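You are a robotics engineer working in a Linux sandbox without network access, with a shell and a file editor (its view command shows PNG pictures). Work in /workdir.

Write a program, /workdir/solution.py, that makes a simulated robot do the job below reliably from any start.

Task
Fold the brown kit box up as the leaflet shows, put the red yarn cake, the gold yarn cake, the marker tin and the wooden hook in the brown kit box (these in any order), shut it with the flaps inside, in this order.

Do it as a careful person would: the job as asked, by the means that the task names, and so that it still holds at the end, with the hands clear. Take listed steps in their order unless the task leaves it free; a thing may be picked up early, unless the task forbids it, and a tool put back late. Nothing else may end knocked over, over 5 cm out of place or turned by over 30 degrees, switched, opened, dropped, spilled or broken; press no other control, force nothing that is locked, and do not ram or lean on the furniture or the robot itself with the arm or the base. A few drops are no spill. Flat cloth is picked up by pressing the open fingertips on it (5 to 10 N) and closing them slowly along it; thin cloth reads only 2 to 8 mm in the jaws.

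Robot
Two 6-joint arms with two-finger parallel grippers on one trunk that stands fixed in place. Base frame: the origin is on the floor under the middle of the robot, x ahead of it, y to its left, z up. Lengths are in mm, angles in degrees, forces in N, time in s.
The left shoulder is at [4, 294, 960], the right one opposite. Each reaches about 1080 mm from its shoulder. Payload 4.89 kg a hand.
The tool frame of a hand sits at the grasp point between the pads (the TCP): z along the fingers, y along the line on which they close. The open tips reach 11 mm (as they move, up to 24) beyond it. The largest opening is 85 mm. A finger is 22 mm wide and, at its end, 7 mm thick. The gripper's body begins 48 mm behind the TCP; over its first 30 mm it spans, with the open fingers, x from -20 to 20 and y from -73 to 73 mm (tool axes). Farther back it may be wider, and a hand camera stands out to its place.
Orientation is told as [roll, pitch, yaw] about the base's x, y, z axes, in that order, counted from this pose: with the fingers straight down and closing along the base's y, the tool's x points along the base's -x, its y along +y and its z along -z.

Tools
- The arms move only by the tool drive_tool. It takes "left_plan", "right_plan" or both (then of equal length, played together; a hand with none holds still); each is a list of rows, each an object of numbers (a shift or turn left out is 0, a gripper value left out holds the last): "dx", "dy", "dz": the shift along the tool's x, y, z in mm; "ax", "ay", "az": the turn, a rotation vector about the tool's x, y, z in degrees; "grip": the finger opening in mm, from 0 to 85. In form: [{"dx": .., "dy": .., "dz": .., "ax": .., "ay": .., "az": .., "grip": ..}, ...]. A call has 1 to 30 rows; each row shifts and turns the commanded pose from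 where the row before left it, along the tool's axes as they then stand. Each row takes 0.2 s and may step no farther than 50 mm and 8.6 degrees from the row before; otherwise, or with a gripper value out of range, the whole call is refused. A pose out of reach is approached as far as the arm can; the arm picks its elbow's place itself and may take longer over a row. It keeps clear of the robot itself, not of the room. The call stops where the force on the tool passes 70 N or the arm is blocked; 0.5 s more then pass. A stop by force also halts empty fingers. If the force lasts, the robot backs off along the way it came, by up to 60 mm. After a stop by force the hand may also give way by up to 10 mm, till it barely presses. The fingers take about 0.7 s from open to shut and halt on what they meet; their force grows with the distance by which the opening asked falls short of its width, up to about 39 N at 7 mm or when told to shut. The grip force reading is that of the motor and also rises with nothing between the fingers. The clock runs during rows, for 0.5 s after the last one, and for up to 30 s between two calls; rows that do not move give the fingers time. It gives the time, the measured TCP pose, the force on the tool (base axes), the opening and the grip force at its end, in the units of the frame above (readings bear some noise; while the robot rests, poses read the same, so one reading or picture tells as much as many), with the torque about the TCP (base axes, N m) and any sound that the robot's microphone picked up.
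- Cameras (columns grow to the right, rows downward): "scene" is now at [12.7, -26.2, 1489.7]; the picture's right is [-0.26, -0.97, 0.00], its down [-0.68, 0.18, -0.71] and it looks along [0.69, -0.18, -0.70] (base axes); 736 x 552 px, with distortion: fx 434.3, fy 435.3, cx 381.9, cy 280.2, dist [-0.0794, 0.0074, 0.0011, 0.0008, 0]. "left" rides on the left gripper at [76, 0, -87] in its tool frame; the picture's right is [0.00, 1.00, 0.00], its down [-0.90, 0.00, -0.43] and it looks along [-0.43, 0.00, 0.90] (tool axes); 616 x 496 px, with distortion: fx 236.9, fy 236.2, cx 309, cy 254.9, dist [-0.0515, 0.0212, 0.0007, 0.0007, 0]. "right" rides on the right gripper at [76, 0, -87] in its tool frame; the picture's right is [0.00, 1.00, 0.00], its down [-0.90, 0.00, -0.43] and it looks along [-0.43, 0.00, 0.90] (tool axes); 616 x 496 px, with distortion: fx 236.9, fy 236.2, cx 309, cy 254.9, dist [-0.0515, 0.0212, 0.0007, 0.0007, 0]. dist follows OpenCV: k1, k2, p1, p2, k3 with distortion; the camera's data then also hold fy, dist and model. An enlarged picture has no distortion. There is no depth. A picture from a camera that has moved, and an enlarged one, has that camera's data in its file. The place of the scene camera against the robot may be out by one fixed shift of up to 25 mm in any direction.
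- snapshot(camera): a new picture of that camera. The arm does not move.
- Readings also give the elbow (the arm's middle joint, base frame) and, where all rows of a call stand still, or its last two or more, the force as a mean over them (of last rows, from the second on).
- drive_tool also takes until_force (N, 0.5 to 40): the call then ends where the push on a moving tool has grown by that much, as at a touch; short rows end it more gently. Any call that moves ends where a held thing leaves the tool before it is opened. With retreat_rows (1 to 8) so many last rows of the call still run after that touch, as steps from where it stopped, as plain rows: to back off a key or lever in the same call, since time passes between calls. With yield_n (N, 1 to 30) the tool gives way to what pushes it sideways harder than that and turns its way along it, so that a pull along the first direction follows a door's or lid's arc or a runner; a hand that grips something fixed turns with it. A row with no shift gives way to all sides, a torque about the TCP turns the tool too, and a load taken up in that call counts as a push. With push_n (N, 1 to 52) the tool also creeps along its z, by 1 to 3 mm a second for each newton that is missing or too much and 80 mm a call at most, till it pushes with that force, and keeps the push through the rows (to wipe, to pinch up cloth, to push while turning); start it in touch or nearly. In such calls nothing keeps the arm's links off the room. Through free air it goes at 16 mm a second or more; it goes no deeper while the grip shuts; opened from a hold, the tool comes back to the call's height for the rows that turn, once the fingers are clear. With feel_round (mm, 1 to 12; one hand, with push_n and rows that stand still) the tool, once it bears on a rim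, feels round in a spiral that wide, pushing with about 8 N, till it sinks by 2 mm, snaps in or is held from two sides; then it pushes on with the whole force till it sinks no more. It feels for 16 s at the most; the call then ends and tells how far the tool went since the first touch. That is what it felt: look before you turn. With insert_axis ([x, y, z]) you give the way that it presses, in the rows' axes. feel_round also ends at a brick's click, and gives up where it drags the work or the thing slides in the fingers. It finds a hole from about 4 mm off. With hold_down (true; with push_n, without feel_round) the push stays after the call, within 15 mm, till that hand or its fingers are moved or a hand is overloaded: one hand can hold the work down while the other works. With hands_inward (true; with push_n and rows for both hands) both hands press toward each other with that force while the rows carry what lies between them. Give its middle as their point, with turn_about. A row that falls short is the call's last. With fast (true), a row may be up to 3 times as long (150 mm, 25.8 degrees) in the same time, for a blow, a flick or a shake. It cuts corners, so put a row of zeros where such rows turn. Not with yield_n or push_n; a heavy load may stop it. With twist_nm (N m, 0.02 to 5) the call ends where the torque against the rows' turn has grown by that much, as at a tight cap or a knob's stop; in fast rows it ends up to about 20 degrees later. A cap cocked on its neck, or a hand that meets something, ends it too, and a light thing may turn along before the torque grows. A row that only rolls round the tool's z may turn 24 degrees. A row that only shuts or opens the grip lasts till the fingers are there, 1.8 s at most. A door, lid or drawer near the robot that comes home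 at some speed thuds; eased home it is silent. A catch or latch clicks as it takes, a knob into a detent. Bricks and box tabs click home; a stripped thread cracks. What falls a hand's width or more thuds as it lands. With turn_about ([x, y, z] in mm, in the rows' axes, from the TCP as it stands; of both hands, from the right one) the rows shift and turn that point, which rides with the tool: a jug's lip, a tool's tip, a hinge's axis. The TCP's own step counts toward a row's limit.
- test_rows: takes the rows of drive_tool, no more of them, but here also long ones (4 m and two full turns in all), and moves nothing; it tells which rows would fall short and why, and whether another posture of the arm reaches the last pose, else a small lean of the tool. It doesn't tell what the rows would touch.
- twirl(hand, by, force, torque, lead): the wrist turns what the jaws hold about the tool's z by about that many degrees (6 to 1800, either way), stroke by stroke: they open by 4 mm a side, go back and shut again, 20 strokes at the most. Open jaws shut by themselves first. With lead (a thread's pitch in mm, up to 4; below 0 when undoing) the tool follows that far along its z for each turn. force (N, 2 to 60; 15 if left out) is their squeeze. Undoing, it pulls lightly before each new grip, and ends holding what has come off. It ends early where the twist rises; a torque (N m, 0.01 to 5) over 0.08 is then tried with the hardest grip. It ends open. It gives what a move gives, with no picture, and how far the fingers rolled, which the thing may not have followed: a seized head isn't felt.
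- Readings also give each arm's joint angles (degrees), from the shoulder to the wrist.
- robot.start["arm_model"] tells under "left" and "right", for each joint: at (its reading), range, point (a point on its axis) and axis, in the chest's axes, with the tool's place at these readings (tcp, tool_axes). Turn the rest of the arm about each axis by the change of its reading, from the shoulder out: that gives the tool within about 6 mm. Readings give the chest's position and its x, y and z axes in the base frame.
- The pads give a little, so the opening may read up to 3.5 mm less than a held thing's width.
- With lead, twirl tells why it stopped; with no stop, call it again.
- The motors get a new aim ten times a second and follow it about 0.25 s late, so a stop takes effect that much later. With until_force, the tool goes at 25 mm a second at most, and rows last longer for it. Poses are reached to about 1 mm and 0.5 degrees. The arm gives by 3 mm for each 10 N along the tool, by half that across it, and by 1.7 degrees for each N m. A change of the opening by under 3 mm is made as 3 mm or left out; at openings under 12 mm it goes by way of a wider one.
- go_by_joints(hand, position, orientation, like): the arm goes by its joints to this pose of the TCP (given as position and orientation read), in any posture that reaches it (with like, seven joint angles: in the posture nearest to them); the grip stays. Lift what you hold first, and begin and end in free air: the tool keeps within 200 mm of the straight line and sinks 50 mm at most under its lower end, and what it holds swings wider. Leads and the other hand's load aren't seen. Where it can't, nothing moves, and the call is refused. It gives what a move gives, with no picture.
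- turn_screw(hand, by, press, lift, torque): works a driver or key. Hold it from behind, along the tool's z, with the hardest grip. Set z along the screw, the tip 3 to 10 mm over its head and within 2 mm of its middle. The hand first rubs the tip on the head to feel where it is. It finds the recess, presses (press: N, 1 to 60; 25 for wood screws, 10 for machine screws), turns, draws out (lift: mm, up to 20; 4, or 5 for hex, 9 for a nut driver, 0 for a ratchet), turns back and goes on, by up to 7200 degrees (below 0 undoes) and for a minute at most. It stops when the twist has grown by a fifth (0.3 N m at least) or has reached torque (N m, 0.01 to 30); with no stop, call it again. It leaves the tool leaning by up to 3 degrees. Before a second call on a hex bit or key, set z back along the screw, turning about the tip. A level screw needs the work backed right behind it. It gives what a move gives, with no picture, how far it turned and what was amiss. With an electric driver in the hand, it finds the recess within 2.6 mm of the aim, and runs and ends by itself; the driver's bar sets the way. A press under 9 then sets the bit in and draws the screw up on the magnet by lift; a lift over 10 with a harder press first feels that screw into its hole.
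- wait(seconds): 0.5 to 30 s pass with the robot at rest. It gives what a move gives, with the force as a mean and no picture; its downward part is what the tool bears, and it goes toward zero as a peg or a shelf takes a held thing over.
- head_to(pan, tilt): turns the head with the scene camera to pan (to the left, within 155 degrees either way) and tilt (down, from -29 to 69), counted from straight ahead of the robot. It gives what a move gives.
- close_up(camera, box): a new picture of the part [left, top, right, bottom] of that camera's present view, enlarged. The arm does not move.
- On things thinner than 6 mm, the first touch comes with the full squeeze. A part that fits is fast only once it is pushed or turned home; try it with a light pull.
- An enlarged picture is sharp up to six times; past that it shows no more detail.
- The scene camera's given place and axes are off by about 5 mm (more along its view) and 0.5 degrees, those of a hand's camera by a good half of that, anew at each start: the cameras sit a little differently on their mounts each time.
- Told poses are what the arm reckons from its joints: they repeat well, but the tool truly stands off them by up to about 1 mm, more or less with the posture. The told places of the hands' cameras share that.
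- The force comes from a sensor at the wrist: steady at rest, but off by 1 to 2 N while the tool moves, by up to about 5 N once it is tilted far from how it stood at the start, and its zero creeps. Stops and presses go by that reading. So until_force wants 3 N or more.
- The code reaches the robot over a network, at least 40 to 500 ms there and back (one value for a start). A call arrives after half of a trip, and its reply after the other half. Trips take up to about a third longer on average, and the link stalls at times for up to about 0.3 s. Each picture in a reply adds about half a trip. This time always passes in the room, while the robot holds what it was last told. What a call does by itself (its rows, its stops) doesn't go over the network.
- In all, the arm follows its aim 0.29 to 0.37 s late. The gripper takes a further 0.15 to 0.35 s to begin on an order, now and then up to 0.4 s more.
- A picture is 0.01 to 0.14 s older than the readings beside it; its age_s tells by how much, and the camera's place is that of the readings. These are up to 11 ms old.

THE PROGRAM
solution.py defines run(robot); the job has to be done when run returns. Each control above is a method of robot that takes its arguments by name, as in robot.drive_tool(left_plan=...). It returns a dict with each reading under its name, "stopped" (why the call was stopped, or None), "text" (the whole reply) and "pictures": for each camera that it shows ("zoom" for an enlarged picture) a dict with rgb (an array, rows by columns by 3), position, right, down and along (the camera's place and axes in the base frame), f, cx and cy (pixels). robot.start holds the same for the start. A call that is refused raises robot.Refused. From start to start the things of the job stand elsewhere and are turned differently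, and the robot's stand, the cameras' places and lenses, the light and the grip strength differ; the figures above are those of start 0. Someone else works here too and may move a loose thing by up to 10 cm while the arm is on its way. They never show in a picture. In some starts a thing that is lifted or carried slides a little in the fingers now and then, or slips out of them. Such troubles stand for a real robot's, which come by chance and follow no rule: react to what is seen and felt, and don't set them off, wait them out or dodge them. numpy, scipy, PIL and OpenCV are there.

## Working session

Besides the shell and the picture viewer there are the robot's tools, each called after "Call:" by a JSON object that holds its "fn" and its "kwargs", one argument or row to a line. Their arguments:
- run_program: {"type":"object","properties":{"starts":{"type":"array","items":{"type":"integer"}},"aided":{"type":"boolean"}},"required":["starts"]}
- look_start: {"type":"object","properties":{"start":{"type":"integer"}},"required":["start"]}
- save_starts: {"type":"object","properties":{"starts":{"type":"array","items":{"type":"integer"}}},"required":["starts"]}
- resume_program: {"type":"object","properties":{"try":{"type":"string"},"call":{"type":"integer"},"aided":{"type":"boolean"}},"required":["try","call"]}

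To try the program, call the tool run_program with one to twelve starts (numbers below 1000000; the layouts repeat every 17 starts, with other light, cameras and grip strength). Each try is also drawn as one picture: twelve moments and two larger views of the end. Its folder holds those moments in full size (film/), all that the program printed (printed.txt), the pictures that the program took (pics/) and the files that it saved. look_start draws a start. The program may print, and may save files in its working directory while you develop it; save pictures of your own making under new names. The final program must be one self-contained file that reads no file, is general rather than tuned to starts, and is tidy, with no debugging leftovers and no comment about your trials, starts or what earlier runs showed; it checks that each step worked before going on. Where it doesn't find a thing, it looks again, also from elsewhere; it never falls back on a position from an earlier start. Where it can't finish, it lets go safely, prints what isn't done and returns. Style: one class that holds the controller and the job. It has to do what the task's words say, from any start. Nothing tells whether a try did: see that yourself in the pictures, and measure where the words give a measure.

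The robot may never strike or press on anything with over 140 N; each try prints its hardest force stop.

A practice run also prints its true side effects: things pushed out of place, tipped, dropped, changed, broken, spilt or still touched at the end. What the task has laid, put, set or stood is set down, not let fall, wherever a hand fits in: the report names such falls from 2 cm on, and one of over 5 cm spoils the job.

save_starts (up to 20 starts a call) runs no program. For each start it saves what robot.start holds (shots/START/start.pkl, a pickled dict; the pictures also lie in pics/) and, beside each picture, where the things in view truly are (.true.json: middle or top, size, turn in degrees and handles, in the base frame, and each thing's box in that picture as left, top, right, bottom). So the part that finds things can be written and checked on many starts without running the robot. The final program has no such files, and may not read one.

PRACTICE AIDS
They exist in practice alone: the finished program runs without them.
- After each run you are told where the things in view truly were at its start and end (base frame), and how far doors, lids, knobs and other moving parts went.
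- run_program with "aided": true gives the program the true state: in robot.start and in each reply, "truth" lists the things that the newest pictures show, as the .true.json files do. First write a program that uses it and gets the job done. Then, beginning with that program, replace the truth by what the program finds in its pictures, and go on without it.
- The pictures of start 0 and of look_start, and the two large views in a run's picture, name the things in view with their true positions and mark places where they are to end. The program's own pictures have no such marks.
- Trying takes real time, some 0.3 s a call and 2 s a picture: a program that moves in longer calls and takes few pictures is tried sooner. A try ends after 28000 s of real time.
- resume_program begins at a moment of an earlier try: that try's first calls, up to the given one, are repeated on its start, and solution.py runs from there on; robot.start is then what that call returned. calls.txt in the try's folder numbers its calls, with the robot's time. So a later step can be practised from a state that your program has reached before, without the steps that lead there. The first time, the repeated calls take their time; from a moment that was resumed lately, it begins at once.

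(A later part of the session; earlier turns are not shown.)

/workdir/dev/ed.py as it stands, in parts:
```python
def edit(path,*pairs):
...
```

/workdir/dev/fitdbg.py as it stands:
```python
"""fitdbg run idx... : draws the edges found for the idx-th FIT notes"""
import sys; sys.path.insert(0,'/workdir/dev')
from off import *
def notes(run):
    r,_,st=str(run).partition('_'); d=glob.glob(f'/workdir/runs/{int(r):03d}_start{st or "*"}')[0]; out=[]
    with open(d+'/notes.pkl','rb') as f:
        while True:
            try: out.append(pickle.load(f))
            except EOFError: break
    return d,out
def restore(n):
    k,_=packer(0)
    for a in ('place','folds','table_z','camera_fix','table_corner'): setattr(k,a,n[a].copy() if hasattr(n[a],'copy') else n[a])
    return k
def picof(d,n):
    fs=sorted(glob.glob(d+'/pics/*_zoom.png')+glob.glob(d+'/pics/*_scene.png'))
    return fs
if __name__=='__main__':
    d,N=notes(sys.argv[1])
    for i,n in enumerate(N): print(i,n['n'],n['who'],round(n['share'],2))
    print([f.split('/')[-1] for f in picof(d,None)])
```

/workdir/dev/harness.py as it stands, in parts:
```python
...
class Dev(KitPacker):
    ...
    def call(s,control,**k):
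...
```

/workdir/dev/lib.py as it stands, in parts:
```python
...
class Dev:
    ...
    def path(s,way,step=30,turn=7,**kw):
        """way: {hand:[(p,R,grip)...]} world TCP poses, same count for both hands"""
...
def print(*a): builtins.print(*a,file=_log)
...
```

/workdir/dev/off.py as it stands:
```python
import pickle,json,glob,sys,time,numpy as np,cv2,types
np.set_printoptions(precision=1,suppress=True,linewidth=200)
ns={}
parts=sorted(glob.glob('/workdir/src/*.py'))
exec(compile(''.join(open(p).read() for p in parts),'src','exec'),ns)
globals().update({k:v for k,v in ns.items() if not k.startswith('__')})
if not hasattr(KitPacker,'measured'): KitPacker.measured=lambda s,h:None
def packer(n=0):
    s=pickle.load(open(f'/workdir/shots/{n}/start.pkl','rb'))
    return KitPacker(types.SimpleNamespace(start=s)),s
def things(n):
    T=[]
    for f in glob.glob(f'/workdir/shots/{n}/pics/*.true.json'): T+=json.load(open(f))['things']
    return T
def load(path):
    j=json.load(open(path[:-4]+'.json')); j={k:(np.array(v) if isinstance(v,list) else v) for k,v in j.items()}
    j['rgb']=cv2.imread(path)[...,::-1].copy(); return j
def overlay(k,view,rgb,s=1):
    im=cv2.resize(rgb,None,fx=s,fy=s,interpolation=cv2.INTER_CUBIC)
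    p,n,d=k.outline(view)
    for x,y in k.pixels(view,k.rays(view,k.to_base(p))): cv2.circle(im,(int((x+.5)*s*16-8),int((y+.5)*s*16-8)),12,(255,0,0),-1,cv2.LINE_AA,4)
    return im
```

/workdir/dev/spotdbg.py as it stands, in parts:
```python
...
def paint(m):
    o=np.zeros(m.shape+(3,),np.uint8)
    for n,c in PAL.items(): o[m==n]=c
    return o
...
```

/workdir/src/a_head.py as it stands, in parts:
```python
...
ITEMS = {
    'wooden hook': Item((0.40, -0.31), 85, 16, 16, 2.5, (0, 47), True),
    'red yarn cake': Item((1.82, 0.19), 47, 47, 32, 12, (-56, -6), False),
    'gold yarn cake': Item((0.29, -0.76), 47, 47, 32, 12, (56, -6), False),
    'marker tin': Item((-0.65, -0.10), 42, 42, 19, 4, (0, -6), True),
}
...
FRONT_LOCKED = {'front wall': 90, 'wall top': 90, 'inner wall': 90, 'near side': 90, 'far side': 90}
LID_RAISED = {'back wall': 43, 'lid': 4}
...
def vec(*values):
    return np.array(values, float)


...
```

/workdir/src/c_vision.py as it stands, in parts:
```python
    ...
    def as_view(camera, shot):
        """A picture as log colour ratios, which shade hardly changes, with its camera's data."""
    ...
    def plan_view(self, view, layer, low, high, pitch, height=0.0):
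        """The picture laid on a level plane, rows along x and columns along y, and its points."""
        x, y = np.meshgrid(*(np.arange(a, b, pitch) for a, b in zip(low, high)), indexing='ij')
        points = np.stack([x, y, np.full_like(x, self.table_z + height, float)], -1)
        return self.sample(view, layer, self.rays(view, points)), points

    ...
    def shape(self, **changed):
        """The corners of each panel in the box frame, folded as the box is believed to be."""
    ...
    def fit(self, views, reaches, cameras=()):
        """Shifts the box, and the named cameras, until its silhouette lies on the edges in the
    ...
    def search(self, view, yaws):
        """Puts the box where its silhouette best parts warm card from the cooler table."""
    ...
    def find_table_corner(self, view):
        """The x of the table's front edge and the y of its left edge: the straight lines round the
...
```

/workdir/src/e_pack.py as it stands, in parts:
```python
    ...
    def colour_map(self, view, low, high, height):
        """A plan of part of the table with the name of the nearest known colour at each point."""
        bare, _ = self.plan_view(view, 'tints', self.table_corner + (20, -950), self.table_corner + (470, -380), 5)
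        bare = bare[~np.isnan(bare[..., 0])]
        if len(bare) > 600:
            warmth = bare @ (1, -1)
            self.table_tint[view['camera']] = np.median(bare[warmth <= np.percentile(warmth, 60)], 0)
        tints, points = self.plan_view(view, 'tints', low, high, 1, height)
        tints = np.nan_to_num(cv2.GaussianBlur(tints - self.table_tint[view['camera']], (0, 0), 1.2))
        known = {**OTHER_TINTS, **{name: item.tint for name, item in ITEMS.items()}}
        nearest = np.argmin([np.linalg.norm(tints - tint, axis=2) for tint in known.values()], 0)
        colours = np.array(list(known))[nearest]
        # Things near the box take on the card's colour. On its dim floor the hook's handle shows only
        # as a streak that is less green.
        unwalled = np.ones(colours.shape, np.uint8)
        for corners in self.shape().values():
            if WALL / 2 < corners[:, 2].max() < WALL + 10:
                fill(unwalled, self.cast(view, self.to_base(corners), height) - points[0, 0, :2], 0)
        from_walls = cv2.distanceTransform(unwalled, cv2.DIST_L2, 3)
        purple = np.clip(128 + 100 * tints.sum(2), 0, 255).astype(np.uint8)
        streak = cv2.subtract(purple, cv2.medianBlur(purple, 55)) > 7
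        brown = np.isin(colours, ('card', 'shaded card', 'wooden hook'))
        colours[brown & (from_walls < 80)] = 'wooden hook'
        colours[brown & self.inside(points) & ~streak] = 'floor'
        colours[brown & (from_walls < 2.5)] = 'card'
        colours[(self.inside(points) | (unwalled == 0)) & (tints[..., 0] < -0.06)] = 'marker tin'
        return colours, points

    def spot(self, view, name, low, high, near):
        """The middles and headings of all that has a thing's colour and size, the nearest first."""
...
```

View /workdir/runs/060_start13/film.png

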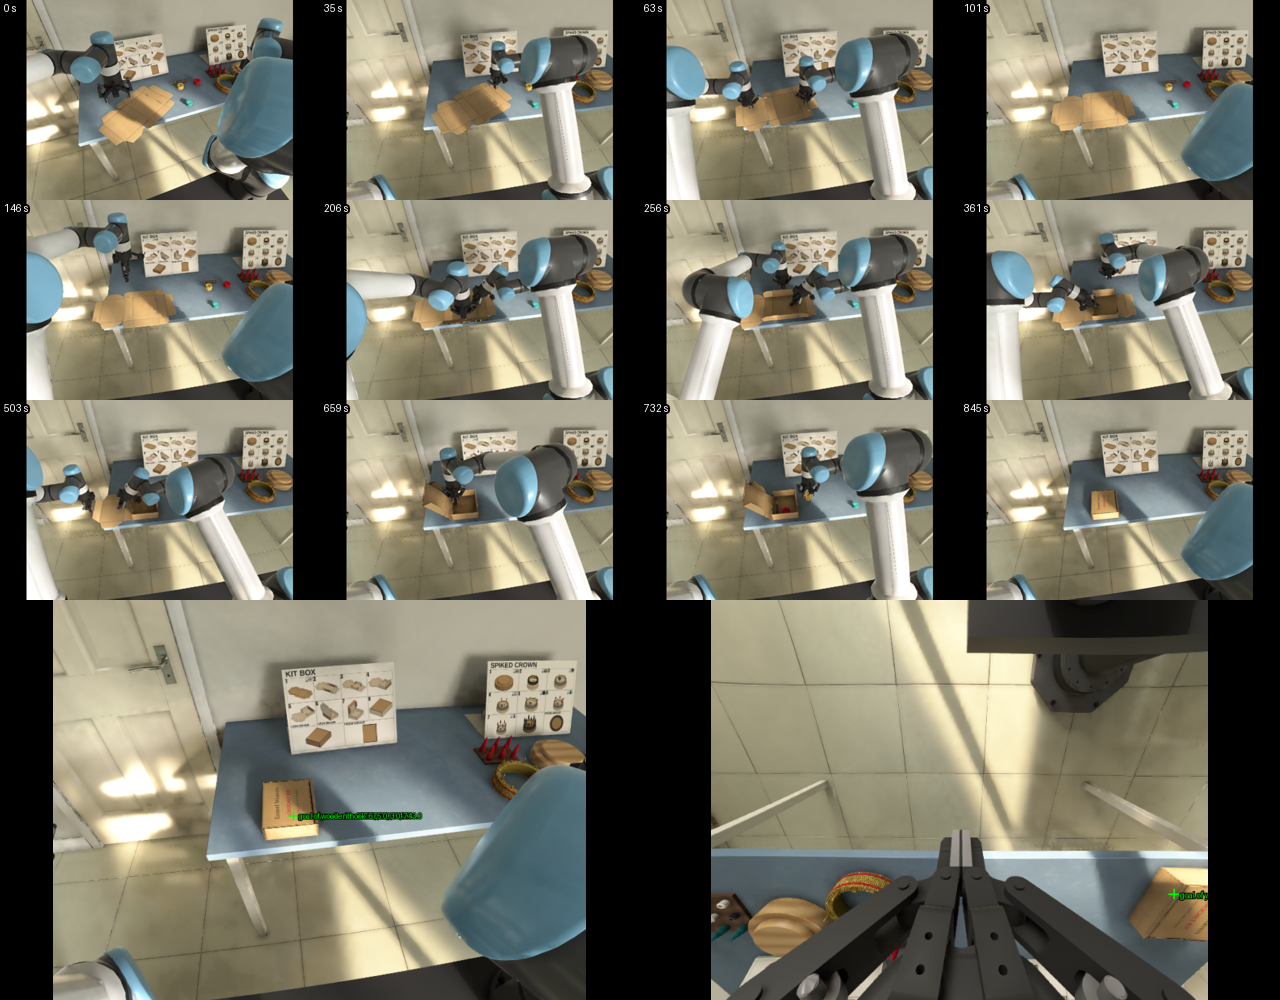

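```bash
cd /workdir; cat > dev/fullmap.py <<'EOF'
"""fullmap run call... : whole search region, picture and colour map"""
import sys; sys.path.insert(0,'/workdir/dev')
from spotdbg import *
d,N=notes(sys.argv[1]); ims=[]
for n in N:
    if n['kind']=='spot' and str(n['n']) in sys.argv[2:]:
        k=restore(n); k.table_tint=n['table_tint']; cam,shot=n['shots'][0]; v=k.as_view(cam,shot); name,low,high,near=n['args']
        print(n["n"],k.spot(v,name,low,high,near)); h=ITEMS[name].height/2
        m,_=k.colour_map(v,low,high,h); v['rgb']=shot['rgb'].astype(np.float32); rgb,_=k.plan_view(v,'rgb',low,high,1,h)
        ims.append(cv2.resize(np.vstack([np.nan_to_num(rgb).astype(np.uint8),paint(m)]),None,fx=.75,fy=.75,interpolation=cv2.INTER_AREA))
cv2.imwrite('/workdir/pics/sheet.png',np.hstack(ims)[...,::-1])
EOF
python3 dev/fullmap.py 60_16 295 301 310
```

```text
295 []
301 []
310 [(array([1044.2, -189.6,  747.8]), 18.16438179719543), (array([ 670.5, -484.5,  747.8]), -27.09731735609852)]
```

View /workdir/pics/sheet.png

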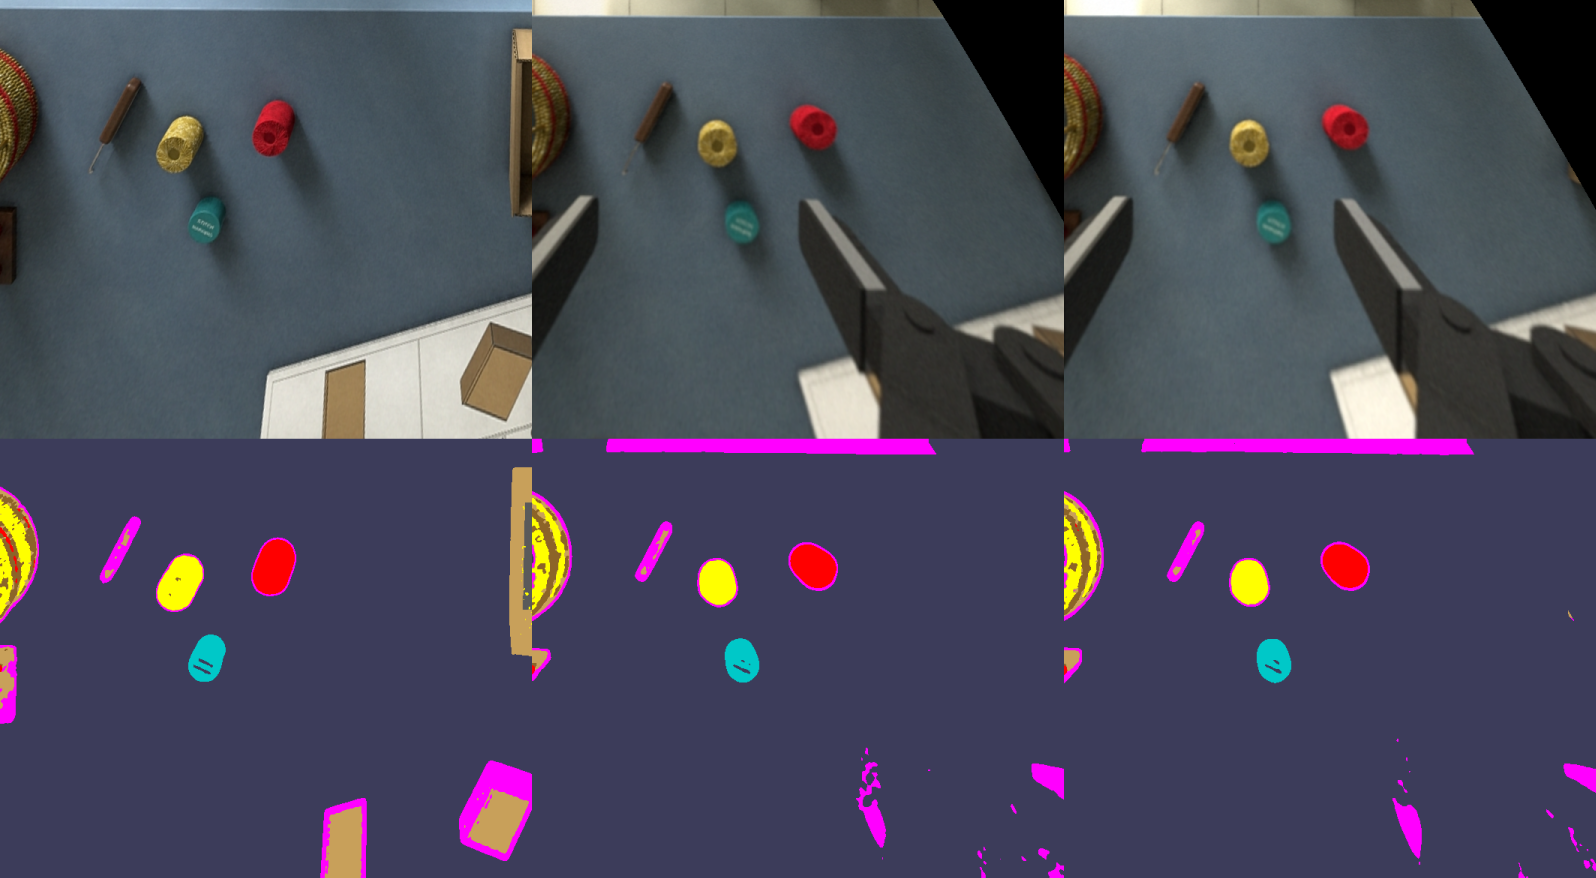

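```bash
cd /workdir; cat dev/shots.py; cat dev/regress.py; python3 - <<'EOF'
import json,glob
d=json.load(open(glob.glob('/workdir/shots/0/*scene*.true.json')[0]) if glob.glob('/workdir/shots/0/*scene*.true.json') else open(glob.glob('/workdir/shots/0/pics/*scene*.true.json')[0]))
print(type(d)); 
for t in (d if isinstance(d,list) else d.get('things')): print({k:v for k,v in t.items() if k in('name','centre','size','yaw')})
EOF
```

```text
import sys; sys.path.insert(0,'/workdir/dev')
from off import *
for n in range(17):
    k,s=packer(n); v=k.as_view('scene',s['pictures']['scene']); k.overview=v
    k.search(v,range(-180,180,4)); q=k.fit([v],(20,10,5),['scene']); c=k.table_corner=k.find_table_corner(v)
    k.place=vec(*(c+(118,-243)),0); k.folds=dict(FRONT_LOCKED,**LID_RAISED); T=[np.array((t.get('centre') or t.get('middle'))[:2]) for t in things(n) if t['name'] in('yarn cake','marker tin','wooden hook')]
    print(n,*[name[:4]+str([round(min(np.linalg.norm(m[:2]-t) for t in T)) for m,_ in k.spot(v,name,c+(-25,-1000),c+(560,-290),k.place[:2])]) for name in ITEMS])
"""regress run... : spot again on all noted pictures; prints what differs from the logged result"""
import sys,re; sys.path.insert(0,'/workdir/dev')
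from fitdbg import *
for run in sys.argv[1:]:
  d,N=notes(run); o=''
  L=[l for l in open(d+'/log.txt') if l.startswith('  SPOT')]; S=[n for n in N if n['kind']=='spot']
  for n,l in zip(S,L):
        k=restore(n); k.table_tint={c:t.copy() for c,t in n.get('table_tint',k.table_tint).items()}; cam,shot=n['shots'][0]; v=k.as_view(cam,shot); name,low,high,near=n['args']
        if cam=='scene': low,high=k.table_corner+(-25,-1000),k.table_corner+(560,-290)
        elif high[0]-low[0]<230: low,high=near-110,near+110
        R=k.spot(v,name,low,high,near); r=R[0] if R else None; o+=f' [{n["n"]}:{len(R)} found]' if len(R)>1 else ''; m=re.search(r'\[\s*(\S+)\s+([^\s\]]+)\s*\]',l); old=np.array(m.groups(),float) if m else None
        if (r is None)!=(old is None) or r and np.linalg.norm(r[0][:2]-old)>1:
            o+=f"\n   {n['n']} {cam} {name[:4]}: "+(f"{k.to_box(r[0])[:2].round()}h{r[1]:.0f}" if r else 'NONE')+' was '+('NONE' if old is None else str(k.to_box(vec(*old,0))[:2].round()))
  print(run,len(S),o)
<class 'dict'>
{'name': 'brown kit box', 'centre': [763.0, 13.0, 741.0], 'size': [193.0, 153.0, 3.0], 'yaw': -21.0}
{'name': 'yarn cake', 'centre': [643.0, -374.0, 756.0], 'size': [47.0, 47.0, 32.0], 'yaw': 25.0}
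{'name': 'brown kit box inside', 'size': [166.0, 116.0], 'yaw': -21.0}
{'name': 'yarn cake', 'centre': [705.0, -465.0, 756.0], 'size': [47.0, 47.0, 32.0], 'yaw': -159.0}
{'name': 'marker tin', 'centre': [850.0, -469.0, 749.0], 'size': [42.0, 42.0, 19.0], 'yaw': -123.0}
{'name': 'wooden hook', 'centre': [761.0, -231.0, 748.0], 'size': [137.0, 16.0, 17.0], 'yaw': 21.0}
{'name': 'brown kit box left side', 'centre': [649.0, 57.0, 741.0]}
{'name': 'brown kit box left front ear', 'centre': [612.0, -38.0, 741.0]}
{'name': 'brown kit box left back ear', 'centre': [687.0, 152.0, 741.0]}
{'name': 'brown kit box front wall', 'centre': [726.0, -83.0, 741.0]}
{'name': 'brown kit box wall top', 'centre': [715.0, -110.0, 741.0]}
{'name': 'brown kit box inner wall', 'centre': [705.0, -136.0, 741.0]}
{'name': 'brown kit box back wall', 'centre': [800.0, 108.0, 741.0]}
{'name': 'brown kit box left lid wing', 'centre': [733.0, 242.0, 741.0]}
{'name': 'brown kit box lid', 'centre': [836.0, 198.0, 741.0]}
```

```bash
cd /workdir; cat dev/off.py; cat > dev/lights.py <<'EOF'
import sys; sys.path.insert(0,'/workdir/dev')
from off import *
ims=[]
for n in range(77):
    k,s=packer(n); shot=s['pictures']['scene']; v=k.as_view('scene',shot); k.overview=v
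    k.search(v,range(-180,180,4)); q=k.fit([v],(20,10,5),['scene']); c=k.table_corner=k.find_table_corner(v)
    T=[t for t in things(n) if t['name'] in('yarn cake','marker tin','wooden hook')]
    if c is None: print(n,'no corner'); continue
    low,high=c+(-25,-1000),c+(560,-290)
    v['rgb']=shot['rgb'].astype(np.float32); rgb,_=k.plan_view(v,'rgb',low,high,4,8); ims.append(np.nan_to_num(rgb).astype(np.uint8))
    if n<17: print(n,c.round(),[(t['name'][-4:],*(np.array(t['centre'][:2])-c).round()) for t in T])
h,w=ims[0].shape[:2]; ims=[cv2.resize(i,(w,h)) for i in ims]
while len(ims)%9: ims.append(ims[0]*0)
cv2.imwrite('/workdir/pics/sheet.png',np.vstack([np.hstack(ims[i:i+9]) for i in range(0,len(ims),9)])[...,::-1])
EOF
python3 dev/lights.py | sed 's/np.float64//g'
```

```text
import pickle,json,glob,sys,time,numpy as np,cv2,types
np.set_printoptions(precision=1,suppress=True,linewidth=200)
ns={}
parts=sorted(glob.glob('/workdir/src/*.py'))
exec(compile(''.join(open(p).read() for p in parts),'src','exec'),ns)
globals().update({k:v for k,v in ns.items() if not k.startswith('__')})
if not hasattr(KitPacker,'measured'): KitPacker.measured=lambda s,h:None
def packer(n=0):
    s=pickle.load(open(f'/workdir/shots/{n}/start.pkl','rb'))
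    return KitPacker(types.SimpleNamespace(start=s)),s
def things(n):
    T=[]
    for f in glob.glob(f'/workdir/shots/{n}/pics/*.true.json'): T+=json.load(open(f))['things']
    return T
def load(path):
    j=json.load(open(path[:-4]+'.json')); j={k:(np.array(v) if isinstance(v,list) else v) for k,v in j.items()}
    j['rgb']=cv2.imread(path)[...,::-1].copy(); return j
def overlay(k,view,rgb,s=1):
    im=cv2.resize(rgb,None,fx=s,fy=s,interpolation=cv2.INTER_CUBIC)
    p,n,d=k.outline(view)
    for x,y in k.pixels(view,k.rays(view,k.to_base(p))): cv2.circle(im,(int((x+.5)*s*16-8),int((y+.5)*s*16-8)),12,(255,0,0),-1,cv2.LINE_AA,4)
    return im
0 [542. 292.] [('cake', (101.0), (-666.0)), ('cake', (163.0), (-757.0)), (' tin', (308.0), (-761.0)), ('hook', (219.0), (-523.0)), ('cake', (101.0), (-666.0)), ('cake', (163.0), (-757.0)), (' tin', (308.0), (-761.0)), ('hook', (219.0), (-523.0)), ('cake', (101.0), (-666.0)), ('cake', (163.0), (-757.0)), (' tin', (308.0), (-761.0)), ('hook', (219.0), (-523.0))]
1 [549. 360.] [('cake', (118.0), (-583.0)), ('cake', (332.0), (-668.0)), (' tin', (212.0), (-660.0)), ('hook', (165.0), (-720.0)), ('cake', (118.0), (-583.0)), ('cake', (332.0), (-668.0)), (' tin', (212.0), (-660.0)), ('hook', (165.0), (-720.0)), ('cake', (118.0), (-583.0)), ('cake', (332.0), (-668.0)), (' tin', (212.0), (-660.0)), ('hook', (165.0), (-720.0))]
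2 [595. 366.] [('cake', (403.0), (-643.0)), ('cake', (225.0), (-671.0)), (' tin', (92.0), (-657.0)), ('hook', (113.0), (-847.0)), ('cake', (403.0), (-643.0)), ('cake', (225.0), (-671.0)), (' tin', (92.0), (-657.0)), ('hook', (113.0), (-847.0)), ('cake', (403.0), (-643.0)), ('cake', (225.0), (-671.0)), (' tin', (92.0), (-657.0)), ('hook', (113.0), (-847.0))]
3 [571. 345.] [('cake', (123.0), (-581.0)), ('cake', (297.0), (-745.0)), (' tin', (321.0), (-653.0)), ('hook', (215.0), (-712.0)), ('cake', (123.0), (-581.0)), ('cake', (297.0), (-745.0)), (' tin', (321.0), (-653.0)), ('hook', (215.0), (-712.0)), ('cake', (123.0), (-581.0)), ('cake', (297.0), (-745.0)), (' tin', (321.0), (-653.0)), ('hook', (215.0), (-712.0))]
4 [544. 244.] [('cake', (171.0), (-716.0)), ('cake', (112.0), (-639.0)), (' tin', (73.0), (-749.0)), ('hook', (263.0), (-772.0)), ('cake', (171.0), (-716.0)), ('cake', (112.0), (-639.0)), (' tin', (73.0), (-749.0)), ('hook', (263.0), (-772.0)), ('cake', (171.0), (-716.0)), ('cake', (112.0), (-639.0)), (' tin', (73.0), (-749.0)), ('hook', (263.0), (-772.0))]
5 [562. 388.] [('cake', (376.0), (-724.0)), ('cake', (75.0), (-781.0)), (' tin', (359.0), (-616.0)), ('hook', (192.0), (-730.0)), ('cake', (376.0), (-724.0)), ('cake', (75.0), (-781.0)), (' tin', (359.0), (-616.0)), ('hook', (192.0), (-730.0)), ('cake', (376.0), (-724.0)), ('cake', (75.0), (-781.0)), (' tin', (359.0), (-616.0)), ('hook', (192.0), (-730.0))]
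6 [555. 311.] [('cake', (57.0), (-619.0)), ('cake', (348.0), (-686.0)), (' tin', (222.0), (-615.0)), ('hook', (190.0), (-776.0)), ('cake', (57.0), (-619.0)), ('cake', (348.0), (-686.0)), (' tin', (222.0), (-615.0)), ('hook', (190.0), (-776.0)), ('cake', (57.0), (-619.0)), ('cake', (348.0), (-686.0)), (' tin', (222.0), (-615.0)), ('hook', (190.0), (-776.0))]
7 [618. 342.] [('cake', (159.0), (-835.0)), ('cake', (189.0), (-679.0)), (' tin', (56.0), (-664.0)), ('hook', (285.0), (-772.0)), ('cake', (159.0), (-835.0)), ('cake', (189.0), (-679.0)), (' tin', (56.0), (-664.0)), ('hook', (285.0), (-772.0)), ('cake', (159.0), (-835.0)), ('cake', (189.0), (-679.0)), (' tin', (56.0), (-664.0)), ('hook', (285.0), (-772.0))]
8 [601. 285.] [('cake', (89.0), (-773.0)), ('cake', (98.0), (-634.0)), (' tin', (285.0), (-710.0)), ('hook', (204.0), (-791.0)), ('cake', (89.0), (-773.0)), ('cake', (98.0), (-634.0)), (' tin', (285.0), (-710.0)), ('hook', (204.0), (-791.0)), ('cake', (89.0), (-773.0)), ('cake', (98.0), (-634.0)), (' tin', (285.0), (-710.0)), ('hook', (204.0), (-791.0))]
9 [542. 403.] [('cake', (171.0), (-818.0)), ('cake', (270.0), (-645.0)), (' tin', (95.0), (-769.0)), ('hook', (305.0), (-740.0)), ('cake', (171.0), (-818.0)), ('cake', (270.0), (-645.0)), (' tin', (95.0), (-769.0)), ('hook', (305.0), (-740.0)), ('cake', (171.0), (-818.0)), ('cake', (270.0), (-645.0)), (' tin', (95.0), (-769.0)), ('hook', (305.0), (-740.0))]
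10 [547. 397.] [('cake', (327.0), (-736.0)), ('cake', (257.0), (-598.0)), (' tin', (86.0), (-689.0)), ('hook', (177.0), (-774.0)), ('cake', (327.0), (-736.0)), ('cake', (257.0), (-598.0)), (' tin', (86.0), (-689.0)), ('hook', (177.0), (-774.0)), ('cake', (327.0), (-736.0)), ('cake', (257.0), (-598.0)), (' tin', (86.0), (-689.0)), ('hook', (177.0), (-774.0))]
11 [605. 369.] [('cake', (114.0), (-571.0)), ('cake', (188.0), (-596.0)), (' tin', (271.0), (-860.0)), ('hook', (106.0), (-814.0)), ('cake', (114.0), (-571.0)), ('cake', (188.0), (-596.0)), (' tin', (271.0), (-860.0)), ('hook', (106.0), (-814.0)), ('cake', (114.0), (-571.0)), ('cake', (188.0), (-596.0)), (' tin', (271.0), (-860.0)), ('hook', (106.0), (-814.0))]
12 [618. 343.] [('cake', (161.0), (-594.0)), ('cake', (52.0), (-681.0)), (' tin', (44.0), (-767.0)), ('hook', (276.0), (-822.0)), ('cake', (161.0), (-594.0)), ('cake', (52.0), (-681.0)), (' tin', (44.0), (-767.0)), ('hook', (276.0), (-822.0)), ('cake', (161.0), (-594.0)), ('cake', (52.0), (-681.0)), (' tin', (44.0), (-767.0)), ('hook', (276.0), (-822.0))]
13 [568. 261.] [('cake', (224.0), (-851.0)), ('cake', (216.0), (-709.0)), (' tin', (50.0), (-698.0)), ('hook', (277.0), (-724.0)), ('cake', (224.0), (-851.0)), ('cake', (216.0), (-709.0)), (' tin', (50.0), (-698.0)), ('hook', (277.0), (-724.0)), ('cake', (224.0), (-851.0)), ('cake', (216.0), (-709.0)), (' tin', (50.0), (-698.0)), ('hook', (277.0), (-724.0))]
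14 [557. 363.] [('cake', (358.0), (-619.0)), ('cake', (234.0), (-755.0)), (' tin', (136.0), (-763.0)), ('hook', (97.0), (-869.0)), ('cake', (358.0), (-619.0)), ('cake', (234.0), (-755.0)), (' tin', (136.0), (-763.0)), ('hook', (97.0), (-869.0)), ('cake', (358.0), (-619.0)), ('cake', (234.0), (-755.0)), (' tin', (136.0), (-763.0)), ('hook', (97.0), (-869.0))]
15 [556. 354.] [('cake', (93.0), (-714.0)), ('cake', (196.0), (-643.0)), (' tin', (448.0), (-655.0)), ('hook', (166.0), (-849.0)), ('cake', (93.0), (-714.0)), ('cake', (196.0), (-643.0)), (' tin', (448.0), (-655.0)), ('hook', (166.0), (-849.0)), ('cake', (93.0), (-714.0)), ('cake', (196.0), (-643.0)), (' tin', (448.0), (-655.0)), ('hook', (166.0), (-849.0))]
16 [546. 359.] [('cake', (147.0), (-640.0)), ('cake', (169.0), (-763.0)), (' tin', (275.0), (-730.0)), ('hook', (155.0), (-859.0)), ('cake', (147.0), (-640.0)), ('cake', (169.0), (-763.0)), (' tin', (275.0), (-730.0)), ('hook', (155.0), (-859.0)), ('cake', (147.0), (-640.0)), ('cake', (169.0), (-763.0)), (' tin', (275.0), (-730.0)), ('hook', (155.0), (-859.0))]
```

View /workdir/pics/sheet.png

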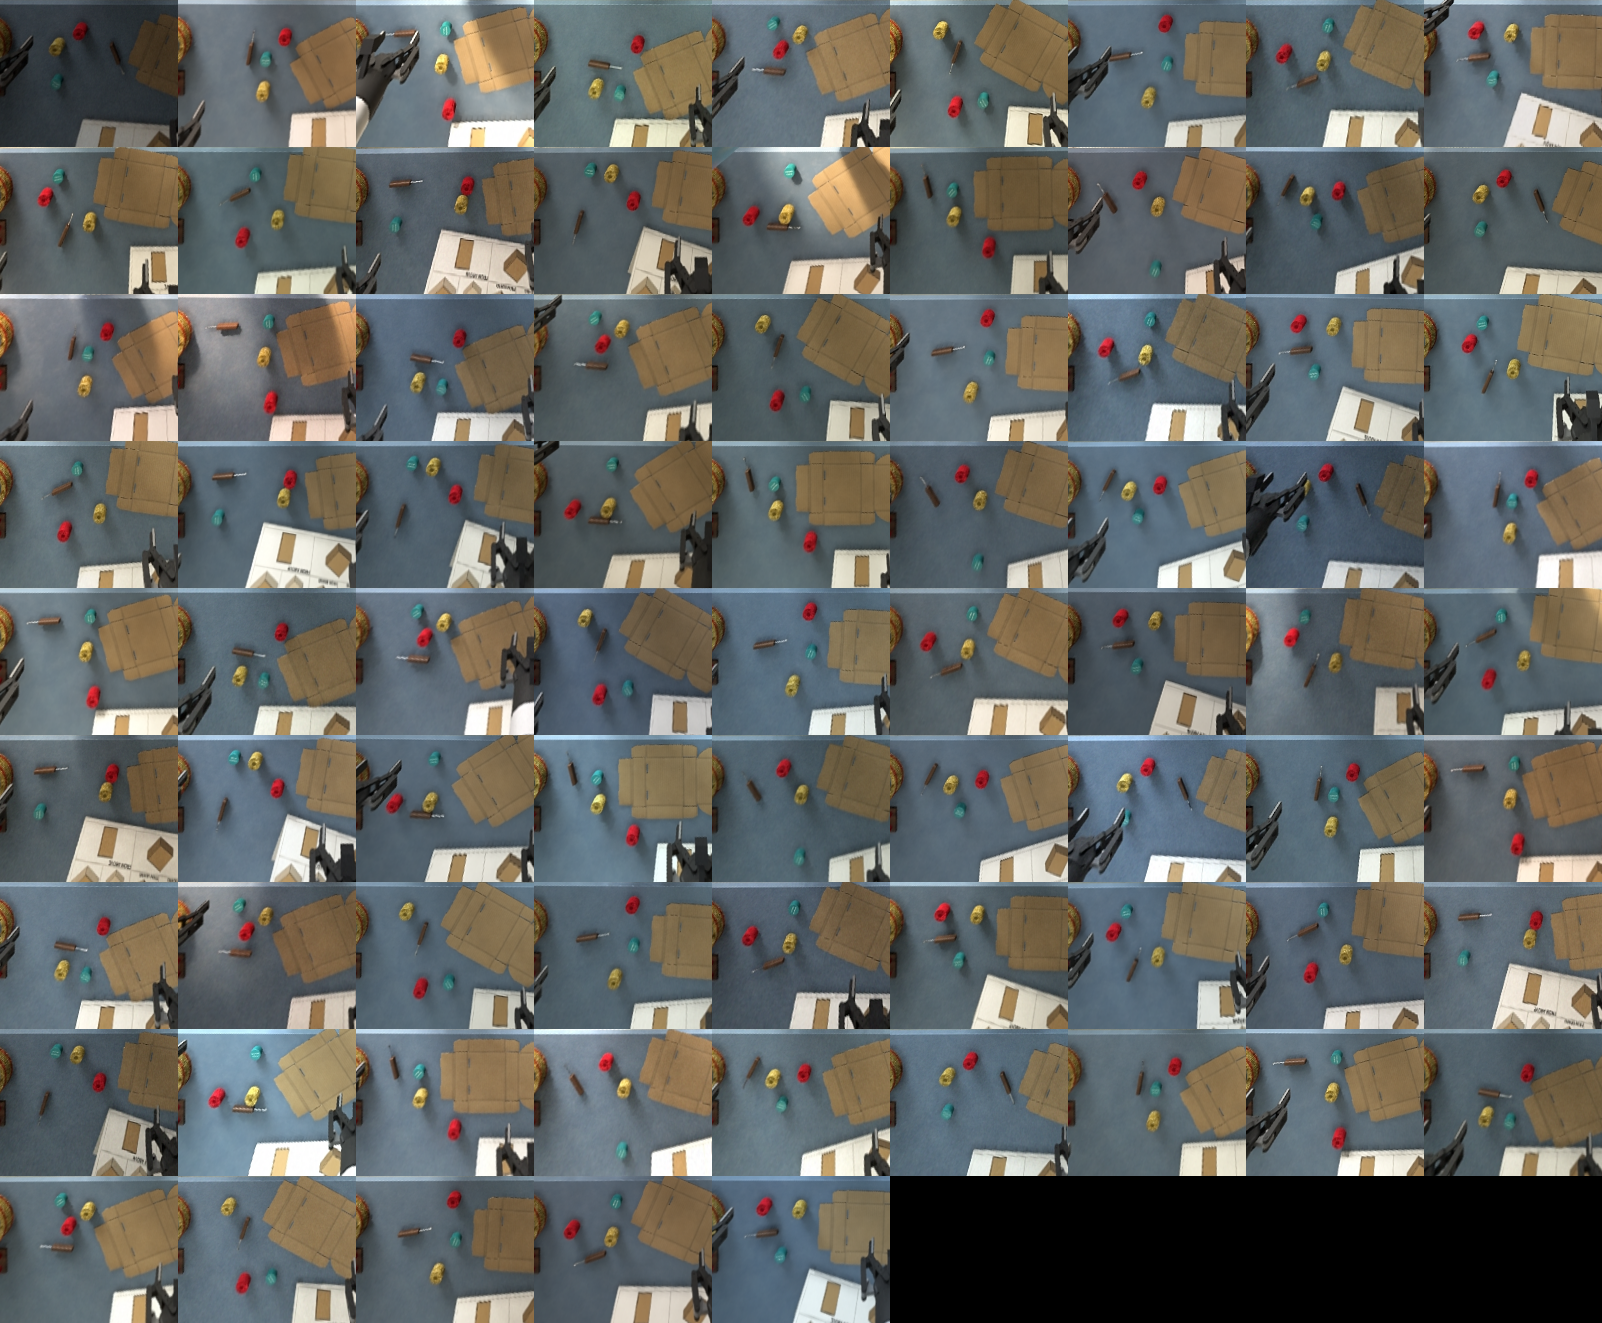

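```bash
cd /workdir; cat > dev/lights.py <<'EOF'
import sys; sys.path.insert(0,'/workdir/dev')
from off import *
H=[];D=[]
for n in range(77):
    k,s=packer(n); shot=s['pictures']['scene']; v=k.as_view('scene',shot); k.overview=v
    k.search(v,range(-180,180,4)); q=k.fit([v],(20,10,5),['scene']); c=k.table_corner=k.find_table_corner(v)
    T=[t for t in things(n) if t['name']=='wooden hook'][0]; b=[t for t in things(n) if t['name']=='brown kit box'][0]; off=k.place[:2]-b['centre'][:2]
    low,high=c+(-25,-1000),c+(560,-290)
    m,P=k.colour_map(v,low,high,8); L,_=k.plan_view(v,'light',low,high,1,8)
    bare,_=k.plan_view(v,'light',c+(20,-950),c+(470,-380),5); t=np.nanmedian(bare)
    brown=cv2.morphologyEx(np.isin(m,('card','shaded card','wooden hook')).astype(np.uint8),cv2.MORPH_OPEN,np.ones((7,7)))
    N,lab,st,cen=cv2.connectedComponentsWithStats(brown); o=''
    for i in range(1,N):
        p=low+cen[i][::-1]; l=np.nanmedian(L[lab==i])-t
        if st[i,4]<300: continue
        if np.linalg.norm(p-off-T['centre'][:2])<50: H.append((round(float(l),2),n))
        elif p[0]>c[0]+330 and p[1]>c[1]-750 and st[i,4]<15000: D.append((round(float(l),2),n))
print(len(H),sorted(H)[:3],sorted(H)[-12:]); print(len(D),sorted(D)[:14])
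EOF
python3 dev/lights.py
```

```text
77 [(-0.73, 65), (-0.71, 0), (-0.71, 14)] [(-0.3, 72), (-0.29, 55), (-0.28, 28), (-0.26, 74), (-0.25, 2), (-0.24, 24), (-0.24, 45), (-0.24, 70), (-0.22, 38), (-0.17, 53), (-0.15, 36), (0.06, 19)]
174 [(-1.83, 15), (-1.78, 26), (-1.75, 48), (-1.6, 14), (-1.6, 58), (-1.58, 5), (-1.54, 15), (-1.46, 12), (-1.45, 48), (-1.44, 12), (-1.39, 5), (-1.38, 26), (-1.35, 27), (-1.31, 72)]
```

```bash
cd /workdir; sed -i 's/print(len(D),sorted(D)\[:14\])/print([d for d in sorted(D) if -0.9<d[0]<0.45])/' dev/lights.py; python3 dev/lights.py
```

```text
77 [(-0.73, 65), (-0.71, 0), (-0.71, 14)] [(-0.3, 72), (-0.29, 55), (-0.28, 28), (-0.26, 74), (-0.25, 2), (-0.24, 24), (-0.24, 45), (-0.24, 70), (-0.22, 38), (-0.17, 53), (-0.15, 36), (0.06, 19)]
[(-0.64, 25), (-0.5, 19), (-0.45, 58), (-0.44, 53), (-0.43, 46), (-0.39, 10), (-0.39, 65), (-0.37, 65), (-0.35, 36), (-0.3, 2), (-0.29, 58), (-0.25, 67), (-0.22, 42), (-0.19, 65), (-0.15, 65), (-0.1, 12), (-0.09, 25), (-0.08, 3), (-0.04, 24), (-0.04, 54), (-0.03, 40), (-0.03, 48), (-0.03, 68), (-0.0, 44), (0.0, 67), (0.01, 19), (0.02, 27), (0.04, 23), (0.04, 48), (0.04, 57), (0.04, 71), (0.07, 6), (0.07, 17), (0.07, 62), (0.07, 76), (0.08, 0), (0.08, 8), (0.08, 10), (0.08, 57), (0.08, 70), (0.09, 26), (0.09, 36), (0.09, 74), (0.1, 73), (0.11, 56), (0.11, 59), (0.12, 37), (0.12, 43), (0.13, 13), (0.13, 20), (0.13, 75), (0.14, 24), (0.14, 51), (0.15, 25), (0.16, 30), (0.16, 53), (0.16, 61), (0.17, 4), (0.17, 14), (0.17, 45), (0.17, 60), (0.18, 62), (0.19, 11), (0.19, 34), (0.19, 63), (0.2, 3), (0.2, 13), (0.2, 31), (0.2, 50), (0.21, 6), (0.21, 12), (0.21, 22), (0.21, 54), (0.21, 55), (0.22, 28), (0.22, 33), (0.22, 64), (0.23, 15), (0.23, 23), (0.23, 47), (0.24, 42), (0.24, 46), (0.24, 69), (0.25, 18), (0.25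, 19), (0.25, 68), (0.26, 39), (0.26, 76), (0.28, 5), (0.28, 8), (0.28, 40), (0.28, 41), (0.28, 49), (0.28, 75), (0.29, 7), (0.29, 9), (0.29, 21), (0.29, 29), (0.29, 30), (0.29, 44), (0.29, 46), (0.29, 50), (0.3, 1), (0.3, 47), (0.31, 16), (0.31, 57), (0.31, 59), (0.31, 74), (0.32, 11), (0.32, 29), (0.32, 45), (0.33, 32), (0.33, 33), (0.33, 52), (0.34, 12), (0.34, 63), (0.34, 70), (0.35, 10), (0.35, 27), (0.35, 28), (0.35, 37), (0.35, 71), (0.36, 17), (0.36, 35), (0.36, 41), (0.36, 58), (0.36, 62), (0.36, 64), (0.36, 66), (0.36, 67), (0.37, 36), (0.37, 38), (0.37, 61), (0.37, 63), (0.38, 7), (0.38, 53), (0.38, 72), (0.39, 20), (0.39, 46), (0.39, 62), (0.41, 0), (0.41, 12), (0.43, 16)]
```

```bash
cd /workdir; cat dev/ed.py; python3 - <<'EOF'
import sys; sys.path.insert(0,'dev')
from ed import edit
edit('src/e_pack.py',
("""        # Things near the box take on the card's colour. On its dim floor the hook's handle shows only
        # as a streak that is less green.
""","""        # The hook's handle is much the card's colour. On the box's dim floor it shows only as a streak
        # that is less green.
"""),
("""        colours[brown & (from_walls < 80)] = 'wooden hook'
""","""        colours[brown] = 'wooden hook'
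"""))
EOF
cat > dev/shots.py <<'EOF'
import sys; sys.path.insert(0,'/workdir/dev')
from off import *
for n in range(77):
    k,s=packer(n); v=k.as_view('scene',s['pictures']['scene']); k.overview=v
    k.search(v,range(-180,180,4)); q=k.fit([v],(20,10,5),['scene']); c=k.table_corner=k.find_table_corner(v); b=[t for t in things(n) if t['name']=='brown kit box'][0]; off=k.place[:2]-b['centre'][:2]
    k.place=vec(*(c+(118,-243)),0); k.folds=dict(FRONT_LOCKED,**LID_RAISED); T=[np.array((t.get('centre') or t.get('middle'))[:2])+off for t in things(n) if t['name'] in('yarn cake','marker tin','wooden hook')]
    R={name:[round(min(np.linalg.norm(m[:2]-t) for t in T)) for m,_ in k.spot(v,name,c+(-25,-1000),c+(560,-290),k.place[:2])] for name in ITEMS}
    if any(len(r)!=1 or r[0]>(40 if 'hook' in m else 14) for m,r in R.items()): print(n,*[m[:4]+str(r) for m,r in R.items()])
EOF
python3 dev/shots.py
```

```text
def edit(path,*pairs):
    path='/workdir/'+path; s=open(path).read()
    for a,b in pairs:
        if isinstance(a,tuple):
            assert s.count(a[0])==1,(path,a[0],s.count(a[0]))
            i=s.index(a[0]); j=s.index(a[1],i) if a[1] else len(s); s=s[:i]+b+s[j:]
        else:
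            assert s.count(a)==1,(path,a,s.count(a)); s=s.replace(a,b)
    open(path,'w').write(s)
2 wood[119, 26] red [3] gold[1] mark[0]
13 wood[] red [1] gold[4] mark[2]
30 wood[] red [4] gold[1] mark[3]
34 wood[24] red [2] gold[] mark[3]
47 wood[] red [6] gold[2] mark[4]
48 wood[233, 26] red [1] gold[1] mark[1]
51 wood[24] red [4] gold[4] mark[]
64 wood[] red [2] gold[1] mark[1]
```

```bash
cd /workdir; cat > dev/shotmap.py <<'EOF'
import sys; sys.path.insert(0,'/workdir/dev')
from spotdbg import *
ims=[]
for n in map(int,sys.argv[1:]):
    k,s=packer(n); shot=s['pictures']['scene']; v=k.as_view('scene',shot); k.overview=v
    k.search(v,range(-180,180,4)); q=k.fit([v],(20,10,5),['scene']); c=k.table_corner=k.find_table_corner(v)
    k.place=vec(*(c+(118,-243)),0); k.folds=dict(FRONT_LOCKED,**LID_RAISED); low,high=c+(-25,-1000),c+(560,-500)
    print(n,[(m[:2]-c).round() for m,_ in k.spot(v,'wooden hook',c+(-25,-1000),c+(560,-290),k.place[:2])])
    m,_=k.colour_map(v,low,high,8); v['rgb']=shot['rgb'].astype(np.float32); rgb,_=k.plan_view(v,'rgb',low,high,1,8)
    ims.append(cv2.resize(np.vstack([np.nan_to_num(rgb).astype(np.uint8),paint(m)]),(280,655),interpolation=cv2.INTER_AREA))
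cv2.imwrite('/workdir/pics/sheet.png',np.hstack(ims)[...,::-1])
EOF
python3 dev/shotmap.py 13 30 47 64 2 48; ./pr 60_13 | sed -n '/== wooden/,/== red/p' | grep SPOT | cut -c1-200
```

```text
13 []
30 []
47 []
64 []
2 [array([ 221., -774.]), array([ 107., -805.])]
48 [array([ 504., -417.]), array([ 128., -848.])]
 SPOT scene wooden hook [850.2 -491.] box[174.2 -497.6] h89 err[5.2 -28.] yaw87.0
 SPOT right wooden hook [844.5 -488.1] box[168.6 -494.7] h88 err[-0.5 -25.1] yaw87.0
 SPOT right wooden hook [844.1 -486.3] box[168.2 -492.9] h88 err[-0.9 -23.3] yaw87.0
 SPOT right wooden hook [648. 53.] box[-25.8 47.3] h0 err[-23. 1.] yaw1.0
```

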